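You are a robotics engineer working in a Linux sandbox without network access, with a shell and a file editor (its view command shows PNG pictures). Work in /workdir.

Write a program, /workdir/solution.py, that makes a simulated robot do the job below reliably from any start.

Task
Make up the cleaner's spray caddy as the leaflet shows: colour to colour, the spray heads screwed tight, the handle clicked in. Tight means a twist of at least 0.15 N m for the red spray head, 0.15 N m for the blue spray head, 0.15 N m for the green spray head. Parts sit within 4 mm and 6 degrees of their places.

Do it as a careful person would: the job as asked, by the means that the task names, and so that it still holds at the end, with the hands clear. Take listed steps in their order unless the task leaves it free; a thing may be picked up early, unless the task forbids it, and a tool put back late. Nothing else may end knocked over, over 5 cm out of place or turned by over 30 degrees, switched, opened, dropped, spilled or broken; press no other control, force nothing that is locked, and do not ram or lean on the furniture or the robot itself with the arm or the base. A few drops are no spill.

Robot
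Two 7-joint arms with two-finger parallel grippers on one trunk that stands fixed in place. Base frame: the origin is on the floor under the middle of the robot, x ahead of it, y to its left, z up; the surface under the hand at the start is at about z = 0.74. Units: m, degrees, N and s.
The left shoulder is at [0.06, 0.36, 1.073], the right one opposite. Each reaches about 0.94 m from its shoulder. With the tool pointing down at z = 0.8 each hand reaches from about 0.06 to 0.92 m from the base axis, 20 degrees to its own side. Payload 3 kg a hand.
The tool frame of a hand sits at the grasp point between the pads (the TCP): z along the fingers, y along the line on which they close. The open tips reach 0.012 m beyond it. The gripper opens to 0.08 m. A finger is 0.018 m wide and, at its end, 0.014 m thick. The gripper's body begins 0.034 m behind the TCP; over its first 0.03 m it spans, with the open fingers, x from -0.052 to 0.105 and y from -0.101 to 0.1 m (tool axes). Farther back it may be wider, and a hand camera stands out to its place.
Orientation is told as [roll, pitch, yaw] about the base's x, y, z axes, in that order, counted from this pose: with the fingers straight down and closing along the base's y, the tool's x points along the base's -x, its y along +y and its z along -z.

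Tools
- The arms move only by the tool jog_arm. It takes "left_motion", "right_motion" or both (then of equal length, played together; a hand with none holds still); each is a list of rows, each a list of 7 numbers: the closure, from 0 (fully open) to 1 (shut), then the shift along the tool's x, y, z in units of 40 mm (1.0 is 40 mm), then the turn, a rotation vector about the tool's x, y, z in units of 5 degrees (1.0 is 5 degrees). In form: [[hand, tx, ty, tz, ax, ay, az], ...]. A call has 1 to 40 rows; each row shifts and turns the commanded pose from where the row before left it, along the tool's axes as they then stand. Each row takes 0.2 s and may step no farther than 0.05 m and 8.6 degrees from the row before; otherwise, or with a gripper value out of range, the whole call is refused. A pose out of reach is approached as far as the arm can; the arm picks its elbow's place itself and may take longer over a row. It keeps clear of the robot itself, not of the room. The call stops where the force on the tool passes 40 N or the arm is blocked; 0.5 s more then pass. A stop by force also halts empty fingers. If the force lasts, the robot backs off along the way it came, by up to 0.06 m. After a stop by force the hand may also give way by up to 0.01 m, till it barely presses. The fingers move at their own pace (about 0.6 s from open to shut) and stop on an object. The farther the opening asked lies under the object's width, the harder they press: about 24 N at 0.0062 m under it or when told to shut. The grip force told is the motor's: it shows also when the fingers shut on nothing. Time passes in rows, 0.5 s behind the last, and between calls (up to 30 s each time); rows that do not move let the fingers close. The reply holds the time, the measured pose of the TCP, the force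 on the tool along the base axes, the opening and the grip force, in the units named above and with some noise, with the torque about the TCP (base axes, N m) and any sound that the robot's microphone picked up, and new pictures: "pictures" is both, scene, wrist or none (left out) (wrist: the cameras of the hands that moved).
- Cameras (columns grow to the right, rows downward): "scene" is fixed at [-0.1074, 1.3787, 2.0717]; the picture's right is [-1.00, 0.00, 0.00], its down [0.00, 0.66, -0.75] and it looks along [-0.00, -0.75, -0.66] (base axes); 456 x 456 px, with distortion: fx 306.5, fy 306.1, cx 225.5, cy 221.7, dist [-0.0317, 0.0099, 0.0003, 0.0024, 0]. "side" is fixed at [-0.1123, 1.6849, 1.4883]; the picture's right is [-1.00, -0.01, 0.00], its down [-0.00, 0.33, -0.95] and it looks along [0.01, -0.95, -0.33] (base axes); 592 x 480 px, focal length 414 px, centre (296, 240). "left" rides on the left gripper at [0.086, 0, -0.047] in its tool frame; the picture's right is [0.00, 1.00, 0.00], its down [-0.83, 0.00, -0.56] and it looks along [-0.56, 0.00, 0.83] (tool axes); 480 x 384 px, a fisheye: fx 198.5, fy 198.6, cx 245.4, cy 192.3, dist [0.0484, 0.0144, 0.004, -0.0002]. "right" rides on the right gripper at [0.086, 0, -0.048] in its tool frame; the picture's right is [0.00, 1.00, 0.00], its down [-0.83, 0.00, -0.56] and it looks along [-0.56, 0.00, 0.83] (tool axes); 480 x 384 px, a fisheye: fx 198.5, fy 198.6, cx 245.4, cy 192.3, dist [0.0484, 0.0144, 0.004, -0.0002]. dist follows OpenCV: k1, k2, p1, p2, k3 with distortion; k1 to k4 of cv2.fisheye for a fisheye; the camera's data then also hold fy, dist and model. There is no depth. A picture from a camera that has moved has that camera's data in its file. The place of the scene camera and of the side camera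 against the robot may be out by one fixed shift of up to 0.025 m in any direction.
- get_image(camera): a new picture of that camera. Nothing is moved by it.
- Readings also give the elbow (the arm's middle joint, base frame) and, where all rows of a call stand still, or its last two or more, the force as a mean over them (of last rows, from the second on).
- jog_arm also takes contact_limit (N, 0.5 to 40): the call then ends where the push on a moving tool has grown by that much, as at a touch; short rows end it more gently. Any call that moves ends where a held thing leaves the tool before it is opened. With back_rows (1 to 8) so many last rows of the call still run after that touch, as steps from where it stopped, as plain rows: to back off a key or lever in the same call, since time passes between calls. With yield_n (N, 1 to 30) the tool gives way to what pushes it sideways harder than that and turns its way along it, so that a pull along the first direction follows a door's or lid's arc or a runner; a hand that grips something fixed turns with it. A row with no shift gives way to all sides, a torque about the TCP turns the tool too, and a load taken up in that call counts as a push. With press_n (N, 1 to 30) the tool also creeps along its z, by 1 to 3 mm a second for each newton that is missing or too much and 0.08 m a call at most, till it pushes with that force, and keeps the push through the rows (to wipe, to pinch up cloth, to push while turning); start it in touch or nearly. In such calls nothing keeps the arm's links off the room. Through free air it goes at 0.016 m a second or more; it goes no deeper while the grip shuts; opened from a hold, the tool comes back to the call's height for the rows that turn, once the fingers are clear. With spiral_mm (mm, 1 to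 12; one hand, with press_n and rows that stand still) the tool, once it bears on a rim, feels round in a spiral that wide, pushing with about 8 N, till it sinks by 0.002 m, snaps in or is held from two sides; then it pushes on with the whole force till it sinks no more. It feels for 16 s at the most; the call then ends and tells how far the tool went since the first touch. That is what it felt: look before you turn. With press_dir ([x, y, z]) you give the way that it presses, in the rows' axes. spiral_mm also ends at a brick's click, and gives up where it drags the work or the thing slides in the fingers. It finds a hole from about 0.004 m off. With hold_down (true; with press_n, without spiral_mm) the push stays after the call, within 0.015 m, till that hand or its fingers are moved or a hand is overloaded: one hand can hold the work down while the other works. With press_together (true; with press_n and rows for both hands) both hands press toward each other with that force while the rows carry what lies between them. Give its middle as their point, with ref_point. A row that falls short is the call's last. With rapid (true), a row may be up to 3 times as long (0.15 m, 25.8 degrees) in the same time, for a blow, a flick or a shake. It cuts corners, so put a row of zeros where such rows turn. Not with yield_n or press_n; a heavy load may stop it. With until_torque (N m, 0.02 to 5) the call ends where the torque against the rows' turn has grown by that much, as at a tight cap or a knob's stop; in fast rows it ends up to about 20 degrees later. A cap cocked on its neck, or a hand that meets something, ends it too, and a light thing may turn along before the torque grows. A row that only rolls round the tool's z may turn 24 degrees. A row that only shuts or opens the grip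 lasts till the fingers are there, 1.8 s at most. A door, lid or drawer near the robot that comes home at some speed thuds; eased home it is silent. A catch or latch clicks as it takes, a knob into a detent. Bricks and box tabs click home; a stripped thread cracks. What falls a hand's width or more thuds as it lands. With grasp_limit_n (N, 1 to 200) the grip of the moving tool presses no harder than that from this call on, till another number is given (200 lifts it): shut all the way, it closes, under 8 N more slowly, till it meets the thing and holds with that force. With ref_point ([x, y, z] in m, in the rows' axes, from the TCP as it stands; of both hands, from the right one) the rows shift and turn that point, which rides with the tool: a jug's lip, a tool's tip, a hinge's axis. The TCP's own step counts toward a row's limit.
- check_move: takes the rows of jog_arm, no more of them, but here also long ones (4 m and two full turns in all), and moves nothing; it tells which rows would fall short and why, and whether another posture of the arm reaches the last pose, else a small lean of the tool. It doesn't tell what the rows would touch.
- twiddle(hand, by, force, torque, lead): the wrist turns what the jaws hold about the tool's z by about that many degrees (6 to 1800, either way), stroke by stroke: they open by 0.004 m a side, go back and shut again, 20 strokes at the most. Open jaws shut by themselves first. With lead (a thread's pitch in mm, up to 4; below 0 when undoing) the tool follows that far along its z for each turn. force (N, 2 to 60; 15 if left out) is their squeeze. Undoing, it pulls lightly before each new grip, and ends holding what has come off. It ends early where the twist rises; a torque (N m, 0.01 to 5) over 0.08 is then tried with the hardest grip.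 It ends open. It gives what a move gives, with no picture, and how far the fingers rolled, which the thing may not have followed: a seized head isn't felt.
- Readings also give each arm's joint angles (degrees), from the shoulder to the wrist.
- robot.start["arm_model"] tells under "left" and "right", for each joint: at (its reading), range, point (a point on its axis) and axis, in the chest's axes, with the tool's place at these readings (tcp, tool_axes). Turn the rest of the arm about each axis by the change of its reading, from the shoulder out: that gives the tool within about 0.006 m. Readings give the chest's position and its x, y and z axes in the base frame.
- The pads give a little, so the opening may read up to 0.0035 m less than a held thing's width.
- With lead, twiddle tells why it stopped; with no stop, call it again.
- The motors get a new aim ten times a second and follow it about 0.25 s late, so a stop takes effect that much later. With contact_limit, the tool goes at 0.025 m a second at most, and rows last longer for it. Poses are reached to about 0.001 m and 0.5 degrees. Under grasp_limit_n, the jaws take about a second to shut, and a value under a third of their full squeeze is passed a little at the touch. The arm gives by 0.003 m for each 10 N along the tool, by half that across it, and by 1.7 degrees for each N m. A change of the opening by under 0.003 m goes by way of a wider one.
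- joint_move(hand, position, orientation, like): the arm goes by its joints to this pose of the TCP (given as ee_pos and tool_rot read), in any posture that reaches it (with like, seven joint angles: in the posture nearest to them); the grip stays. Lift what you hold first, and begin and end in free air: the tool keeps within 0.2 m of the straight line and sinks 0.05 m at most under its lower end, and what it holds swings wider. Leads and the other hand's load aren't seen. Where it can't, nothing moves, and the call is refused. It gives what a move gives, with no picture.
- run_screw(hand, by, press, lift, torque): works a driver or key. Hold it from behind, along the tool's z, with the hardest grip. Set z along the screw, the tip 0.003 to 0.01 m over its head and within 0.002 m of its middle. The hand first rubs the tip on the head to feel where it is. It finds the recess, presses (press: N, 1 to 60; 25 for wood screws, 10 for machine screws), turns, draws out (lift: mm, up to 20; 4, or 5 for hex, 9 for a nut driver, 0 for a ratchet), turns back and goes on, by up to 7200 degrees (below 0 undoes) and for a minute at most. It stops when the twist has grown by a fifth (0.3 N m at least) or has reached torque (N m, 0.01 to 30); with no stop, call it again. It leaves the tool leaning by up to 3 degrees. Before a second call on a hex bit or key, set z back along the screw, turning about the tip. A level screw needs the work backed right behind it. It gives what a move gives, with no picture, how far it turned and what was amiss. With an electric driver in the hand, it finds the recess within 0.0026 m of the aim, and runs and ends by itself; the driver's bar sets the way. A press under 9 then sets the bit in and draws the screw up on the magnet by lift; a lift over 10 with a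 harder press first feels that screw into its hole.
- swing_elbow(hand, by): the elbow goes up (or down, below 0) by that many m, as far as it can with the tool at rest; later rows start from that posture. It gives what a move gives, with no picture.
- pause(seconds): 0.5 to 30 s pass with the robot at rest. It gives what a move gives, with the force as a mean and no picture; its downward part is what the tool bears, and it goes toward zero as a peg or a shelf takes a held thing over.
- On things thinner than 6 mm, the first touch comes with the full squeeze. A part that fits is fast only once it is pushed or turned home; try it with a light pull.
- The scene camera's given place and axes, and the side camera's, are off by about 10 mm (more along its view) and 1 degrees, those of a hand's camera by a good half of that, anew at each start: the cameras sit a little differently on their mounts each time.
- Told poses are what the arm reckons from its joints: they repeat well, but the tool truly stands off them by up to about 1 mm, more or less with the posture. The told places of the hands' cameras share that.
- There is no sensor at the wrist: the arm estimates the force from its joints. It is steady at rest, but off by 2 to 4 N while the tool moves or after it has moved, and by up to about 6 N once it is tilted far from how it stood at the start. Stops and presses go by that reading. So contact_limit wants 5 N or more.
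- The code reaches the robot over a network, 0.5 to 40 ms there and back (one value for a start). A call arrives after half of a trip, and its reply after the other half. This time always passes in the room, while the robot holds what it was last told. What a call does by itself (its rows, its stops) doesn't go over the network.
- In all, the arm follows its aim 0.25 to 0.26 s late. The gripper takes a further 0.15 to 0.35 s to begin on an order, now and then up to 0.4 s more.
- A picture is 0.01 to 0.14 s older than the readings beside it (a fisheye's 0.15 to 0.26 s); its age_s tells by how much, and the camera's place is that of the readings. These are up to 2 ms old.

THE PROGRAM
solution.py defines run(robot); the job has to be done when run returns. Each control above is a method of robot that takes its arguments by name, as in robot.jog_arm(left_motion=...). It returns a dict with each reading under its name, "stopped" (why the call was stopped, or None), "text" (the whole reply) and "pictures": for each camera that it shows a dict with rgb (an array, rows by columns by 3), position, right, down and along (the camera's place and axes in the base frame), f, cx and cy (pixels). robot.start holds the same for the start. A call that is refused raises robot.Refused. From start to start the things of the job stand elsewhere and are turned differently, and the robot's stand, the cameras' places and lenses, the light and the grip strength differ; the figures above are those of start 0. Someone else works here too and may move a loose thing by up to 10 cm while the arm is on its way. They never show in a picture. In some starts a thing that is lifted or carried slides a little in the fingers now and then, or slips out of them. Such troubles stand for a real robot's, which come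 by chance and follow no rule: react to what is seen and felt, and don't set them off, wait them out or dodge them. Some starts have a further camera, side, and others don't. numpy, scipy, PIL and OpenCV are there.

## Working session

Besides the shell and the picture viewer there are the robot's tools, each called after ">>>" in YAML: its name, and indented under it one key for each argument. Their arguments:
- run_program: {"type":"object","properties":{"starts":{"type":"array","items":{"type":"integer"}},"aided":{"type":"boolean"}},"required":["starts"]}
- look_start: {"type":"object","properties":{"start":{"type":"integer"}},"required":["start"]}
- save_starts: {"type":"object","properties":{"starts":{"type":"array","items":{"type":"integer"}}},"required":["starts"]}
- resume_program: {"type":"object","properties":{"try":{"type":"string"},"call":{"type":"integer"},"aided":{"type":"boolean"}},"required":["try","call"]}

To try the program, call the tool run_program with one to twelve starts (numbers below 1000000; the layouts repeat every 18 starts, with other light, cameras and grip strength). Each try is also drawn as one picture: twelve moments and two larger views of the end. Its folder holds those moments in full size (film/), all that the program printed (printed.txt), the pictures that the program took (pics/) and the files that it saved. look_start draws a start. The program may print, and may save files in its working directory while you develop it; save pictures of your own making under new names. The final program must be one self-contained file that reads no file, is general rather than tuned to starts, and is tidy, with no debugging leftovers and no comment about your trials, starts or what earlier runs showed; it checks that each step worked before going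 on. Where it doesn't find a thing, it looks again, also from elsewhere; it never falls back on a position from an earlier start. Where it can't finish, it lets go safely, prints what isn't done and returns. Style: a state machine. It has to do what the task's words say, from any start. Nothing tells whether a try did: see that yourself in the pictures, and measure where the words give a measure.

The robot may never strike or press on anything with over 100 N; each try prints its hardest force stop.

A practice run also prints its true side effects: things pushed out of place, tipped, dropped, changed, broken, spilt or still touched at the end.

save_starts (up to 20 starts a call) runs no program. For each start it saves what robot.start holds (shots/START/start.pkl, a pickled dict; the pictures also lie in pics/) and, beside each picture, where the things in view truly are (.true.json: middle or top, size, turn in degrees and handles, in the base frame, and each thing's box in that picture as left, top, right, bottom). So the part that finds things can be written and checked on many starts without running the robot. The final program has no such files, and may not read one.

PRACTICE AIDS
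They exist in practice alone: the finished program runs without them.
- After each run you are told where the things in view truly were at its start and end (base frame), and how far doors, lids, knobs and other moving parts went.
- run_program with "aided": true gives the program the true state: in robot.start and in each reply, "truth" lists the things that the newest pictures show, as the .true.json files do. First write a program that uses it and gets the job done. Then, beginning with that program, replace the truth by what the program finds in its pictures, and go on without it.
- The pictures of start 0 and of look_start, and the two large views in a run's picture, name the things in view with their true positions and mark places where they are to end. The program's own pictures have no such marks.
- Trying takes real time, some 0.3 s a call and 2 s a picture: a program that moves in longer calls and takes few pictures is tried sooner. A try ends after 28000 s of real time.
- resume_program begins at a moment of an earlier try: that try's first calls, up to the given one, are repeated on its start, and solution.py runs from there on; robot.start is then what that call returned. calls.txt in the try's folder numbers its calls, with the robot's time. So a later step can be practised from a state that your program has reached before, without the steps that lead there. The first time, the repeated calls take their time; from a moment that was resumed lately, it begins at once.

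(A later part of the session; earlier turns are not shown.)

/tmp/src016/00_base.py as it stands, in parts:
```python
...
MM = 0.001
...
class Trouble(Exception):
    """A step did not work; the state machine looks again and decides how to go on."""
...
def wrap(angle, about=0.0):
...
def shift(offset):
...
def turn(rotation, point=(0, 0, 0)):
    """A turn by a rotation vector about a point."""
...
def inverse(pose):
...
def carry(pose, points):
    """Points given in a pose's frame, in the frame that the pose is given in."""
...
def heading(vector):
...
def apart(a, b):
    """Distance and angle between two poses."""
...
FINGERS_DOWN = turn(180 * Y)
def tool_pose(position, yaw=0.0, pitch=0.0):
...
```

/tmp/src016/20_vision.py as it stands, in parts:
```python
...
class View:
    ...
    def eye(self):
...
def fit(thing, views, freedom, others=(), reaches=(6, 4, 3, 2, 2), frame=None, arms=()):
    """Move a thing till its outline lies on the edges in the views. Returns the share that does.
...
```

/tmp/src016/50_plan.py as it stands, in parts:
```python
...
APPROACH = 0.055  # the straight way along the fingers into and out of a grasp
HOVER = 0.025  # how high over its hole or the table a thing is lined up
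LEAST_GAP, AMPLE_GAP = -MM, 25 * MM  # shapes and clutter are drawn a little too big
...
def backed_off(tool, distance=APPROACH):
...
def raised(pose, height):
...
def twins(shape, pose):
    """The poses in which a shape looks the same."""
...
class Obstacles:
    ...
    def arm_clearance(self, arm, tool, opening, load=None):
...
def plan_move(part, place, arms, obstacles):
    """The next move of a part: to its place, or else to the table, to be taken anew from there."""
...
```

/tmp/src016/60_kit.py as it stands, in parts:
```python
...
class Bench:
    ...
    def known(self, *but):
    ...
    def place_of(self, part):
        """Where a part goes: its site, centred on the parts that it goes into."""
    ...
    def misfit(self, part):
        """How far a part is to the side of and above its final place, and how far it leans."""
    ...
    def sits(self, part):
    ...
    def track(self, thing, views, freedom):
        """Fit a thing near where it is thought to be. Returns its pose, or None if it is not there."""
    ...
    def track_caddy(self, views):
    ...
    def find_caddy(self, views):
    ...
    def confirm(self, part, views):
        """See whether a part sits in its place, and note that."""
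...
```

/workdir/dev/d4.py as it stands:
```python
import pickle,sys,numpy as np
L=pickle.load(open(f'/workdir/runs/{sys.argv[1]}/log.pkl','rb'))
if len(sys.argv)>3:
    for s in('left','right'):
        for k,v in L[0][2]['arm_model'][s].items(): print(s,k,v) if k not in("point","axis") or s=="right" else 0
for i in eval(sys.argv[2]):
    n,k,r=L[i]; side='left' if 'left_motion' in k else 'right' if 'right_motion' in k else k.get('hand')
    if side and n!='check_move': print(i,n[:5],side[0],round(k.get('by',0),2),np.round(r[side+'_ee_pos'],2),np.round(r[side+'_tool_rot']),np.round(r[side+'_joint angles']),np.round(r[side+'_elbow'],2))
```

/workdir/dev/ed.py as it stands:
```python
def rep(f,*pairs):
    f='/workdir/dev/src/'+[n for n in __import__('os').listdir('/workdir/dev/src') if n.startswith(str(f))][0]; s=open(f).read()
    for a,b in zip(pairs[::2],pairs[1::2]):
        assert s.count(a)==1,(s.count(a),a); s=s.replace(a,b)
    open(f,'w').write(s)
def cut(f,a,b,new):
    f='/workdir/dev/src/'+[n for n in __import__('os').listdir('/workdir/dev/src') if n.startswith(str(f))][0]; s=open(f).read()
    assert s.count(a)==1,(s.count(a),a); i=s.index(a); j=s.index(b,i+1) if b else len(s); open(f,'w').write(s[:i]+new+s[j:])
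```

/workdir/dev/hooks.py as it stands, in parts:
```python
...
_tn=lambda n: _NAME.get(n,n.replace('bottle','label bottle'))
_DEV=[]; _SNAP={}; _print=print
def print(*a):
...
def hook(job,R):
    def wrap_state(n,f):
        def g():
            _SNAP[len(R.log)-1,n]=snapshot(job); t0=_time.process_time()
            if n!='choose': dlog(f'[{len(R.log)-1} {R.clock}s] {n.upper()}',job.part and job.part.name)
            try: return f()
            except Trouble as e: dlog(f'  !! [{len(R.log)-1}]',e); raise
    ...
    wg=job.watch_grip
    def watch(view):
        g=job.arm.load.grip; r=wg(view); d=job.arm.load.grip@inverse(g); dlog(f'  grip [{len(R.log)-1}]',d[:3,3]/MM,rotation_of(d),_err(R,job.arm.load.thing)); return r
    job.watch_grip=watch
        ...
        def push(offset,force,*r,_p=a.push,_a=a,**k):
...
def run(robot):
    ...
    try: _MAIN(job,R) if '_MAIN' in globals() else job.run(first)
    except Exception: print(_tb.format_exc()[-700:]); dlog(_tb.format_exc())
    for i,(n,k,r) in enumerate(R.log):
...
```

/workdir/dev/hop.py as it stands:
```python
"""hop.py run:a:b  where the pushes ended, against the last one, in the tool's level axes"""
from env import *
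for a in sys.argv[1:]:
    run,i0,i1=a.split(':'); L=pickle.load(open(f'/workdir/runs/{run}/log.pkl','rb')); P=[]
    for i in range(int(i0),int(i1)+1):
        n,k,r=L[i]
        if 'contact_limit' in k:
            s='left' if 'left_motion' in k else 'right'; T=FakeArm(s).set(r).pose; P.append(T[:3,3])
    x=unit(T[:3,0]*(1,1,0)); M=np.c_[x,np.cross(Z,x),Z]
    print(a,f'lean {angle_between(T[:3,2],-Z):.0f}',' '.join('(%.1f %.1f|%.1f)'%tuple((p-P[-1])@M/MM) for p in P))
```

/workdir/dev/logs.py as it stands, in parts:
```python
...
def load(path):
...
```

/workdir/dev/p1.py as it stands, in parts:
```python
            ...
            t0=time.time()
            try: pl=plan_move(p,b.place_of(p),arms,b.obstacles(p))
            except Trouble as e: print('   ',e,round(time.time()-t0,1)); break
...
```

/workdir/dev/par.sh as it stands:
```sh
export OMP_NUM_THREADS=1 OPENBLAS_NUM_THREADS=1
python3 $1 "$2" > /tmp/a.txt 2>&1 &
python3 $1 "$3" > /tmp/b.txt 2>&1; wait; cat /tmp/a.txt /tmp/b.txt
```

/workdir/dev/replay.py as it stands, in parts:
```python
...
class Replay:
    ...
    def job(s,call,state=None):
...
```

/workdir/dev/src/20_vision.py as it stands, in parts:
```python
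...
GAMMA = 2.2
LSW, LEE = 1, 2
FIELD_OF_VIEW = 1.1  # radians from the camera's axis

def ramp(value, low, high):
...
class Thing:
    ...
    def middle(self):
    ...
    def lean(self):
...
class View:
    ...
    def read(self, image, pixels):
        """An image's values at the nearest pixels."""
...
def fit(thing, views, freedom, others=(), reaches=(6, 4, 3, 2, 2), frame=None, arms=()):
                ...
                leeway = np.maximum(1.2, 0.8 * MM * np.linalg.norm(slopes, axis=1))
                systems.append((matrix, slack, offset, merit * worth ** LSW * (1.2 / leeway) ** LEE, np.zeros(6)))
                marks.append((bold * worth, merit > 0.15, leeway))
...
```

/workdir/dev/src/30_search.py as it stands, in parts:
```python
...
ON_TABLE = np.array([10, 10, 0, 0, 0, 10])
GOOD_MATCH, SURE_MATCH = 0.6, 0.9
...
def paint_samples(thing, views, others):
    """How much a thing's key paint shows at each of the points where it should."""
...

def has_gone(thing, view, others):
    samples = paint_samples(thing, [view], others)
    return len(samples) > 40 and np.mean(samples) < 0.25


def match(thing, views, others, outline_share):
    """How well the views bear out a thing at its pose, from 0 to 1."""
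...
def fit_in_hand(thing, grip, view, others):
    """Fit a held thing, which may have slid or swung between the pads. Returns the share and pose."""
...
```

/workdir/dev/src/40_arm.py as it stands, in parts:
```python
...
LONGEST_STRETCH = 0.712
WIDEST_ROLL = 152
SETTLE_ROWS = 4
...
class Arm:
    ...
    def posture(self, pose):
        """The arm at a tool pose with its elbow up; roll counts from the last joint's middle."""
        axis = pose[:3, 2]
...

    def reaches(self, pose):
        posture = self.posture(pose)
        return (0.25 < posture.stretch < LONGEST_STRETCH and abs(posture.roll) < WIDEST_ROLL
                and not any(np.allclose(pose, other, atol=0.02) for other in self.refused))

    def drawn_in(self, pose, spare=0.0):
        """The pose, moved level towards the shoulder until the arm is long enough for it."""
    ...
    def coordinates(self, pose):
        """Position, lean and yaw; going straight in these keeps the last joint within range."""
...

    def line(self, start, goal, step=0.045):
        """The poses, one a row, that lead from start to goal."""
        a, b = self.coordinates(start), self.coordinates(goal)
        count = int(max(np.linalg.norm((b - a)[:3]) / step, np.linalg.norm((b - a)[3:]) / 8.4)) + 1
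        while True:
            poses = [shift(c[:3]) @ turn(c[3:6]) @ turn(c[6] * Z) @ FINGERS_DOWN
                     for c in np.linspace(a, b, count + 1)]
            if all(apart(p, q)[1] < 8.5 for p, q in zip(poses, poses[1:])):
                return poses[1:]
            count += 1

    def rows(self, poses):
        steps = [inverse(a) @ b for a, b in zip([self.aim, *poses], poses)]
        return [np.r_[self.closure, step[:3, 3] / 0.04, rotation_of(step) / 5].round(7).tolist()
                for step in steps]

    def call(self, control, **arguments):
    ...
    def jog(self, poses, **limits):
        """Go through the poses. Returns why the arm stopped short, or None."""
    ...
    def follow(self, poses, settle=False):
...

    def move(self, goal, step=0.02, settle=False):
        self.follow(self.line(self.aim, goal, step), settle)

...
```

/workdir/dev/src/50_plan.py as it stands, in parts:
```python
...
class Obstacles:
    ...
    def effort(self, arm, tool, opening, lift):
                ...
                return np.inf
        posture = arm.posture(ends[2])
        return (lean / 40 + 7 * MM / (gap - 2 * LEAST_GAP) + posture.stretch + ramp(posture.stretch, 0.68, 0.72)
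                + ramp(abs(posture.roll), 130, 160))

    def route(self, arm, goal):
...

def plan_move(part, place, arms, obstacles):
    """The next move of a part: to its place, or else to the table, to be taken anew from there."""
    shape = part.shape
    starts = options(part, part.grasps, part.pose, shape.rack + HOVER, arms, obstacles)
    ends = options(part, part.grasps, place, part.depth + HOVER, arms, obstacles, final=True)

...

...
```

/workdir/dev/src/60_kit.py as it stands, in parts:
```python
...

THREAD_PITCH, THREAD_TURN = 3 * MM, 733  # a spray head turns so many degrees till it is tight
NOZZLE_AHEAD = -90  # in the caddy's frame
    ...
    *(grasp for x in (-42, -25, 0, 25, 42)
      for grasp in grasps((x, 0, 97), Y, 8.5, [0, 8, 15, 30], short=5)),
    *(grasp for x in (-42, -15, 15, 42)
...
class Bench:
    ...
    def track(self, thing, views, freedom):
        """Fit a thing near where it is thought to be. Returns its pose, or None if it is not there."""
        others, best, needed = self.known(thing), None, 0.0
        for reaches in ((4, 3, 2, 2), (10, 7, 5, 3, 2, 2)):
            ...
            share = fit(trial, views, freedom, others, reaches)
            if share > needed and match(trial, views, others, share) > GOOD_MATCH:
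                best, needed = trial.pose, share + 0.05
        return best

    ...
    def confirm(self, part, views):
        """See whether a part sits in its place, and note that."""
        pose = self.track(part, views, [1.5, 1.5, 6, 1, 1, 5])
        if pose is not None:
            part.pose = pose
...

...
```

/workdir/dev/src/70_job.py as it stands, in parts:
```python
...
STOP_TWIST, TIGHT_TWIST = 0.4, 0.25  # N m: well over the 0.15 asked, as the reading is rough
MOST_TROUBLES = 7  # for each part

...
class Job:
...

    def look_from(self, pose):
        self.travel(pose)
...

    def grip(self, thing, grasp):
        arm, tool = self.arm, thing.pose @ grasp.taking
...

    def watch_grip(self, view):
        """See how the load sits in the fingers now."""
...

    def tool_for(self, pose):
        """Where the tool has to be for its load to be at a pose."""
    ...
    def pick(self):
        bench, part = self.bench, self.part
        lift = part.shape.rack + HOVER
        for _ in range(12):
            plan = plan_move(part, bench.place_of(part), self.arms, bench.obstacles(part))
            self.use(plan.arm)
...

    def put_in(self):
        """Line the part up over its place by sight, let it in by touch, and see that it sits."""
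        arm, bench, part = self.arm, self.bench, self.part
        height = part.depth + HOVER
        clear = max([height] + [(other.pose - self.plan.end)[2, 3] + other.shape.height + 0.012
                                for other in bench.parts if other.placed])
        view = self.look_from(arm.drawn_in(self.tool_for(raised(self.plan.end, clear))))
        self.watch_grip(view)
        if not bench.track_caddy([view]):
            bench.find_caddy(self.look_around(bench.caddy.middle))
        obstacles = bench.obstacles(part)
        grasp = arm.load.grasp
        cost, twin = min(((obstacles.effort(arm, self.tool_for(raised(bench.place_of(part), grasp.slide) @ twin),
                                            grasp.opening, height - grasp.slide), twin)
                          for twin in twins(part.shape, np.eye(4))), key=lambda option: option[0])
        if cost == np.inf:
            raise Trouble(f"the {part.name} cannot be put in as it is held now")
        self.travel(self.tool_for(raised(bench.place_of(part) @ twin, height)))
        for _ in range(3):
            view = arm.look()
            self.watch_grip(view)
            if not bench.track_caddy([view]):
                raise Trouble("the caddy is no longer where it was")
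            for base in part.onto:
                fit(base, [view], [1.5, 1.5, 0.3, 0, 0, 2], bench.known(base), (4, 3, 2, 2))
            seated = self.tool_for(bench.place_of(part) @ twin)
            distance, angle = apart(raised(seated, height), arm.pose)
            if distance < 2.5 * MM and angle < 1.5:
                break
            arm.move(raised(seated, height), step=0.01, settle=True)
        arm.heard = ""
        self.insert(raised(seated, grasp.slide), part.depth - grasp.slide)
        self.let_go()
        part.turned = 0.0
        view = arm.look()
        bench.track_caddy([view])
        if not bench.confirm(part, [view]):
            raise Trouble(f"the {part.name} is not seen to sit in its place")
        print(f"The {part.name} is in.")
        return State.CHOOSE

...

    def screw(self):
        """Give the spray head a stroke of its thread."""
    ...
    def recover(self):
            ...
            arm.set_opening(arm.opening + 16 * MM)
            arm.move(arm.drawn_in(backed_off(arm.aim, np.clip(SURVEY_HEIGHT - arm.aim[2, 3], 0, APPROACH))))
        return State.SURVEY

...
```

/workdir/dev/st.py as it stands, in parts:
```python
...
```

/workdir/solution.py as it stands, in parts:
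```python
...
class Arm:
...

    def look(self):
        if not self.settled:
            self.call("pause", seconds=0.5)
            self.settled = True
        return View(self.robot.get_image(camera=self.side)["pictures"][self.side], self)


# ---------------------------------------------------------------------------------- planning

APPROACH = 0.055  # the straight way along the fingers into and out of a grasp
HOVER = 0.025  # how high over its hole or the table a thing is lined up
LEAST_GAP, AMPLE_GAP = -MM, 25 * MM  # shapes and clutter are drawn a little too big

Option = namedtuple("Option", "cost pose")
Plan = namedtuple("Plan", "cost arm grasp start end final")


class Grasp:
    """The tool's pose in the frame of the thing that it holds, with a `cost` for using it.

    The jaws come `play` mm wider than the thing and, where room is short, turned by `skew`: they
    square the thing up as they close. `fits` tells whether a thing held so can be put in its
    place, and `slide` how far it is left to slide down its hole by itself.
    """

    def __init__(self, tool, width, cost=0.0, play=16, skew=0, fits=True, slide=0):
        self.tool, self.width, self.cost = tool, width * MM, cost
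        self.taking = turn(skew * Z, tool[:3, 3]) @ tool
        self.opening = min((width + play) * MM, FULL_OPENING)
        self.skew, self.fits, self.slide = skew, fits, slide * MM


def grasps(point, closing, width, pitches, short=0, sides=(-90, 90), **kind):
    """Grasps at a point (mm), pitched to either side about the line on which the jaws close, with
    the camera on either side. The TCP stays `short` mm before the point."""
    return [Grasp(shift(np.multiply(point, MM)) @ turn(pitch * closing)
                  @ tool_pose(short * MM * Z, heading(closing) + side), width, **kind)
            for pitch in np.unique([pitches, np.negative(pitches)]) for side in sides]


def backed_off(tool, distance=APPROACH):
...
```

```bash
cd /workdir/dev; export OMP_NUM_THREADS=1 OPENBLAS_NUM_THREADS=1; python3 - <<'E'
from ed import *
rep(20,'merit * worth ** LSW * (1.2 / leeway) ** LEE','merit * worth * (1.2 / leeway) ** 2','LSW, LEE = 1, 2\n','')
rep(40,'WIDEST_ROLL = 152','WIDEST_TWIST, WIDEST_ROLL = 130, 152',
'''        """The arm at a tool pose with its elbow up; roll counts from the last joint's middle."""''',
'''        """The arm at a tool pose with its elbow up. Twist, bend and roll are the angles of its
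        last three joints; roll counts from the middle of its range."""''',
'''        return (0.25 < posture.stretch < LONGEST_STRETCH and abs(posture.roll) < WIDEST_ROLL
''','''        return (0.25 < posture.stretch < LONGEST_STRETCH and abs(posture.roll) < WIDEST_ROLL
                and posture.twist < WIDEST_TWIST and posture.bend > -12
''',
'''    def move(self, goal, step''','''    def unwind(self):
        """Bring an arm whose wrist has turned over back to its usual posture, high over the table."""
        if abs(wrap(self.roll - self.posture(self.pose).roll)) > 70:
            high = self.drawn_in(tool_pose([*self.pose[:2, 3], 1.15]), 0.05)
            self.jog(self.line(self.aim, shift((high - self.aim)[:3, 3]) @ self.aim))
            self.call("joint_move", hand=self.side, position=high[:3, 3].tolist(),
                      orientation=[0, 0, 0], like=[0, 10, 0, 100, 0, 70, 0])
            self.aim = self.pose

    def move(self, goal, step''')
cut(40,'    def line(self','    def rows','''    def line(self, start, goal, step=0.045):
        """The poses, one a row, that lead from start to goal. Between two very different leans the
        tool passes through upright, so that the wrist does not turn over."""
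        a, b = self.coordinates(start), self.coordinates(goal)
        count = int(max(np.linalg.norm((b - a)[:3]) / step, np.linalg.norm((b - a)[3:]) / 8.4)) + 1
        dip = min(np.linalg.norm(lean[3:6]) for lean in (a, b, (b - a) / 1.5)) > 20
        while True:
            path = np.linspace(a, b, count + 1)
            path[:, 3:6] *= 1 - dip * np.sin(np.linspace([0], np.pi, count + 1)) ** 2
            poses = [shift(c[:3]) @ turn(c[3:6]) @ turn(c[6] * Z) @ FINGERS_DOWN for c in path]
            if all(apart(p, q)[1] < 8.5 for p, q in zip(poses, poses[1:])):
                return poses[1:]
            count += 1

''')
rep(50,'''        posture = arm.posture(ends[2])
        return (lean / 40 + 7 * MM / (gap - 2 * LEAST_GAP) + posture.stretch + ramp(posture.stretch, 0.68, 0.72)
                + ramp(abs(posture.roll), 130, 160))
''','''        stretch, twisted, _, roll, *_ = arm.posture(ends[2])
        strain = (ramp(stretch, 0.68, 0.72) + ramp(stretch, 0.34, 0.27) + ramp(twisted, 70, 130)
                  + ramp(abs(roll), 130, 160))
        return lean / 40 + 7 * MM / (gap - 2 * LEAST_GAP) + stretch + strain
''')
rep(60,'3 * MM, 733','3 * MM, 736','[0, 8, 15, 30], short=5))','[0, 8, 15, 30], short=5, cost=abs(x) / 60))',
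'''            if share > needed and match(trial, views, others, share) > GOOD_MATCH:
''','''            if share > needed and not has_gone(trial, views, others):
''','others, best, needed = self.known(thing), None, 0.0','others, best, needed = self.known(thing), None, 0.45',
'''        pose = self.track(part, views, [1.5, 1.5, 6, 1, 1, 5])
''','''        pose = self.track(part, views, [3, 3, 6, 3, 3, 5])
''')
rep(30,'''def has_gone(thing, view, others):
    samples = paint_samples(thing, [view], others)''','''def has_gone(thing, views, others):
    samples = paint_samples(thing, views, others)''')
cut(70,'    def look_from','    def grip(','''    def look(self):
        return self.arm.look(self.bench.known())

    def look_from(self, pose):
        self.travel(pose)
        return self.look()

    def vantage(self, pose):
        """The pose, raised and drawn in until the arm gets there with ample room."""
        arm = self.arm
        obstacles = self.bench.obstacles(arm.load and arm.load.thing)
        pose = arm.drawn_in(pose, 0.02)
        while obstacles.arm_clearance(arm, pose, arm.opening, arm.load) < AMPLE_GAP:
            pose = arm.drawn_in(raised(pose, 0.02), 0.02)
        return pose

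    def look_around(self, point):
        """Views of a point from four sides."""
        arm, views = self.arm, []
        for yaw, pitch in ((60, 0), (-30, -15), (-90, 20), (-160, 0)):
            turned = tool_pose(point, heading(point - arm.shoulder) + yaw * arm.outward, pitch)
            pose = turned @ shift([0.026, 0, -0.2])
            views.append(self.look_from(self.vantage(raised(pose, max(0, 0.97 - pose[2, 3])))))
        return views

    def look_across(self, thing, tool):
        """A view of a thing at right angles to the view from a tool pose."""
        poses = [self.vantage(tool_pose(thing.middle, heading(tool[:3, 1]) + yaw) @ shift([0.03, 0, -0.09]))
                 for yaw in (0, 180)]
        return self.look_from(min(poses, key=lambda pose: abs(self.arm.posture(pose).roll)))

    def approach(self, thing, grasp):
        """Go before a grasp and look whether the thing and its neighbours are still as they were."""
        bench, tool = self.bench, backed_off(thing.pose @ grasp.taking)
        self.arm.set_opening(max(grasp.opening, 0.06))
        views = [self.look_across(thing, tool), self.look_from(tool)]
        for other in bench.known(thing):
            if other.distance(thing.middle) < 0.12 and has_gone(other, views[1:], bench.known(other)):
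                raise Trouble(f"the {other.name} is no longer where it was")
        for some, freedom in ((views[1:], ON_TABLE), (views, [6, 6, 1, 1, 1, 6])):
            pose = bench.track(thing, some, freedom)
            if pose is None or apart(pose, thing.pose)[0] > 8 * MM:
                raise Trouble(f"the {thing.name} is no longer where it was")
        thing.pose = pose

''')
cut(70,'    def watch_grip','    def tool_for','''    def watch_grip(self, view, least=0.0):
        """See how the load sits in the fingers. Returns whether it has shifted by over `least`."""
        arm, (thing, _, grip, _) = self.arm, self.arm.load
        share, pose = fit_in_hand(thing, grip, view, self.bench.known(thing))
        if share < 0.3:
            raise Trouble(f"the {thing.name} is not to be seen in the fingers")
        if apart(pose, view.tool @ grip)[0] <= least:
            return False
        arm.load = arm.load._replace(grip=inverse(view.tool) @ pose)
        arm.check_load()
        return True

''')
cut(70,'    def put_in','    def screw','''    def put_in(self):
        """Line the part up over its place by sight, let it in by touch, and see that it sits."""
        arm, bench, part = self.arm, self.bench, self.part
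        clear = max([part.depth + 2 * HOVER] + [(other.pose - self.plan.end)[2, 3] + other.shape.height + 0.012
                                                for other in bench.parts if other.placed])
        view = self.look_from(arm.drawn_in(self.tool_for(raised(self.plan.end, clear))))
        self.watch_grip(view)
        if not bench.track_caddy([view]):
            bench.find_caddy(self.look_around(bench.caddy.middle))
        place = self.line_up()
        arm.heard = ""
        self.insert(place)
        self.let_go()
        part.turned = 0.0
        part.pose = place
        views = [self.look(), self.look_across(part, arm.aim)]
        bench.track_caddy(views)
        if not bench.confirm(part, views):
            raise Trouble(f"the {part.name} is not seen to sit in its place")
        print(f"The {part.name} is in.")
        return State.CHOOSE

    def line_up(self):
        """Bring the load right over its hole. Returns its place."""
        arm, bench, part = self.arm, self.bench, self.part
        obstacles, grasp, height = bench.obstacles(part), arm.load.grasp, part.depth + HOVER

        def effort(twin):
            tool = self.tool_for(raised(bench.place_of(part), grasp.slide) @ twin)
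            return obstacles.effort(arm, tool, grasp.opening, height - grasp.slide)

        twin = min(twins(part.shape, np.eye(4)), key=lambda twin: effort(twin)
                   + apart(bench.place_of(part) @ twin, part.pose)[1] / 200)
        if effort(twin) == np.inf:
            raise Trouble(f"the {part.name} cannot be put in as it is held now")
        self.travel(self.tool_for(raised(bench.place_of(part) @ twin, height)))
        for _ in range(3):
            view = self.look()
            self.watch_grip(view, 1.2 * MM)
            if not bench.track_caddy([view]):
                raise Trouble("the caddy is no longer where it was")
            for base in part.onto:
                fit(base, [view], [1.5, 1.5, 0.3, 0, 0, 2], bench.known(base), (4, 3, 2, 2))
            place = bench.place_of(part) @ twin
            distance, angle = apart(raised(place, height), part.pose)
            if distance < 2.5 * MM and angle < 1.5:
                break
            arm.move(self.tool_for(raised(place, height)), step=0.01, settle=True)
        return place

    def insert(self, place):
        """Let the load down into its place. Where it meets a rim, try beside that."""
        arm, part = self.arm, self.part
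        goal = raised(place, arm.load.grasp.slide)
        depth = part.depth - arm.load.grasp.slide
        height, hop = depth + 8 * MM, 0
        for _ in HOPS:
            lag = (arm.aim - arm.pose)[:3, 3] * (1, 1, 0)
            aim = shift(lag + carry(turn(heading(arm.aim[:3, 1]) * Z), HOPS[hop])) @ self.tool_for(goal)
            lifted = raised(arm.aim, height - (part.pose - goal + arm.aim - arm.pose)[2, 3])
            arm.follow(arm.line(arm.aim, lifted) + arm.line(lifted, raised(aim, height)))
            for force in (TOUCH, 1.5 * TOUCH):
                arm.push(-((arm.aim - aim)[2, 3] + MM) * Z, force)
                left = (part.pose - goal)[2, 3]
                if left < 3 * MM:
                    return
                if left > depth - 8 * MM or part.fastening == "thread":
                    break
            hop = 0 if self.watch_grip(self.look(), 2 * MM) else hop + 1
            left = (part.pose - goal)[2, 3]
            if left < 3 * MM:
                return
            height = left + 4 * MM if hop else depth + 4 * MM
        raise Trouble(f"the {part.name} does not go in")

''')
rep(70,'MOST_TROUBLES = 7','''HOPS = [0 * Y] + [carry(turn(angle * Z), radius * MM * Y)  # where to try for a hole, in turn
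                  for radius, angles in ((1.2, (0, 180, 60, 240, 120, 300)), (2.3, range(0, 360, 36)))
                  for angle in angles]
MOST_TROUBLES = 7''',
'''        lift = part.shape.rack + HOVER
        for _ in range(12):
            plan = plan_move(part, bench.place_of(part), self.arms, bench.obstacles(part))''',
'''        lift = HOVER + (part.depth if bench.misfit(part)[0] < 0.03 else part.shape.rack)
        for _ in range(12):
            plan = plan_move(part, lift, bench.place_of(part), self.arms, bench.obstacles(part))''',
'''            arm.move(arm.drawn_in(backed_off(arm.aim, np.clip(SURVEY_HEIGHT - arm.aim[2, 3], 0, APPROACH))))
''','''            back = np.clip(SURVEY_HEIGHT - arm.aim[2, 3], 0, APPROACH)
            arm.jog(arm.line(arm.aim, arm.drawn_in(backed_off(arm.aim, back)), 0.02))
        arm.unwind()
''')
rep(50,'def plan_move(part, place, arms, obstacles):','def plan_move(part, lift, place, arms, obstacles):','part.pose, shape.rack + HOVER, arms','part.pose, lift, arms')
E
sed -i 's/plan_move(p,b.place_of/plan_move(p,p.shape.rack+HOVER,b.place_of/' p1.py
sed -i 's/def watch(view):/def watch(view,*a):/; s/r=wg(view);/r=wg(view,*a);/' hooks.py
sh par.sh p1.py "(2,5,11)" "(12,13,15)" | grep -v "lean 0->0 final True"
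```

```text
== start 2 strain -0.074
  red refill        right cost 2.6 g0 lean 1->0 final True t 2.0 
  red spray head    left  cost 11.9 g234 lean 35->35 final False t 2.1 [0.44 0.42 0.74]
  red spray head    left  cost 3.5 g6 lean 40->40 final True t 0.8 
  blue spray head   left  cost 13.7 g276 lean 0->0 final False t 1.6 [0.41 0.44 0.76]
  blue spray head   left  cost 10.8 g270 lean 49->48 final False t 1.7 [0.44 0.42 0.74]
  squeegee          right cost 3.5 g67 lean 15->15 final True t 1.2 
== start 5 strain -0.13
  red spray head    left  cost 3.0 g5 lean 30->30 final True t 1.0 
  blue spray head   left  cost 11.4 g275 lean 0->0 final False t 1.9 [0.41 0.26 0.76]
  blue spray head   left  cost 8.5 g270 lean 49->48 final False t 2.0 [0.45 0.25 0.74]
  green spray head  left  cost 5.2 g0 lean 40->40 final True t 0.4 
  squeegee          right cost 3.5 g2 lean 15->15 final True t 1.0 
== start 11 strain -0.051
  red spray head    left  cost 4.0 g6 lean 40->40 final True t 0.6 
  blue spray head   left  cost 11.4 g276 lean 0->0 final False t 2.3 [0.43 0.22 0.76]
  blue spray head   left  cost 8.6 g270 lean 49->48 final False t 2.1 [0.47 0.22 0.74]
  green spray head  left  cost 7.9 g293 lean 43->43 final False t 2.5 [0.47 0.23 0.74]
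  squeegee          right cost 3.5 g67 lean 15->15 final True t 1.1 
== start 12 strain -0.065
  blue bottle       left  cost 3.1 g7 lean 15->15 final True t 0.3 
  blue spray head   left  cost 11.4 g276 lean 0->0 final False t 2.6 [0.49 0.26 0.76]
  blue spray head   left  cost 8.5 g270 lean 49->48 final False t 2.4 [0.49 0.23 0.74]
  green spray head  left  cost 15.6 g310 lean 23->23 final False t 2.3 [0.47 0.26 0.76]
  green spray head  left  cost 9.0 g261 lean 49->48 final False t 2.4 [0.47 0.23 0.74]
  squeegee          right cost 5.0 g4 lean 8->8 final True t 0.8 
== start 13 strain -0.124
  blue refill       right cost 2.2 g1 lean 1->0 final True t 1.9 
  green refill      right cost 2.3 g1 lean 1->0 final True t 1.7 
  squeegee          right cost 3.6 g2 lean 15->15 final True t 0.9 
== start 15 strain 0.051
pull ('right', array([-0.07,  0.02,  0.  ])) 0.8
-0.014406880564494795
  blue bottle       left  cost 3.3 g6 lean 15->15 final True t 0.3 
  blue refill       right cost 2.7 g0 lean 1->0 final True t 1.5 
  green refill      right cost 3.2 g7 lean 15->15 final True t 1.6 
  blue spray head   left  cost 3.5 g266 lean 0->0 final False t 2.6 [0.5  0.14 0.74]
  green spray head  left  cost 5.5 g1 lean 30->30 final True t 0.3 
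  squeegee          right cost 4.3 g3 lean 15->15 final True t 0.8 
```

```bash
cd /workdir/dev; python3 - <<'E'
s=open('hooks.py').read()
s=s.replace("t0=_time.process_time()\n","t0=_time.process_time()\n            if n=='survey' and job.troubles[job.part]>_CAP: raise Exception('dev cap')\n").replace("_DEV=[];","_CAP=3.9; _DEV=[];")
s=s.replace("print(_tb.format_exc()[-700:])","print(_tb.format_exc()[-(9 if 'dev cap' in _tb.format_exc() else 500):])")
open('hooks.py','w').write(s)
E
python3 build.py dev
```

```text
(no output)
```

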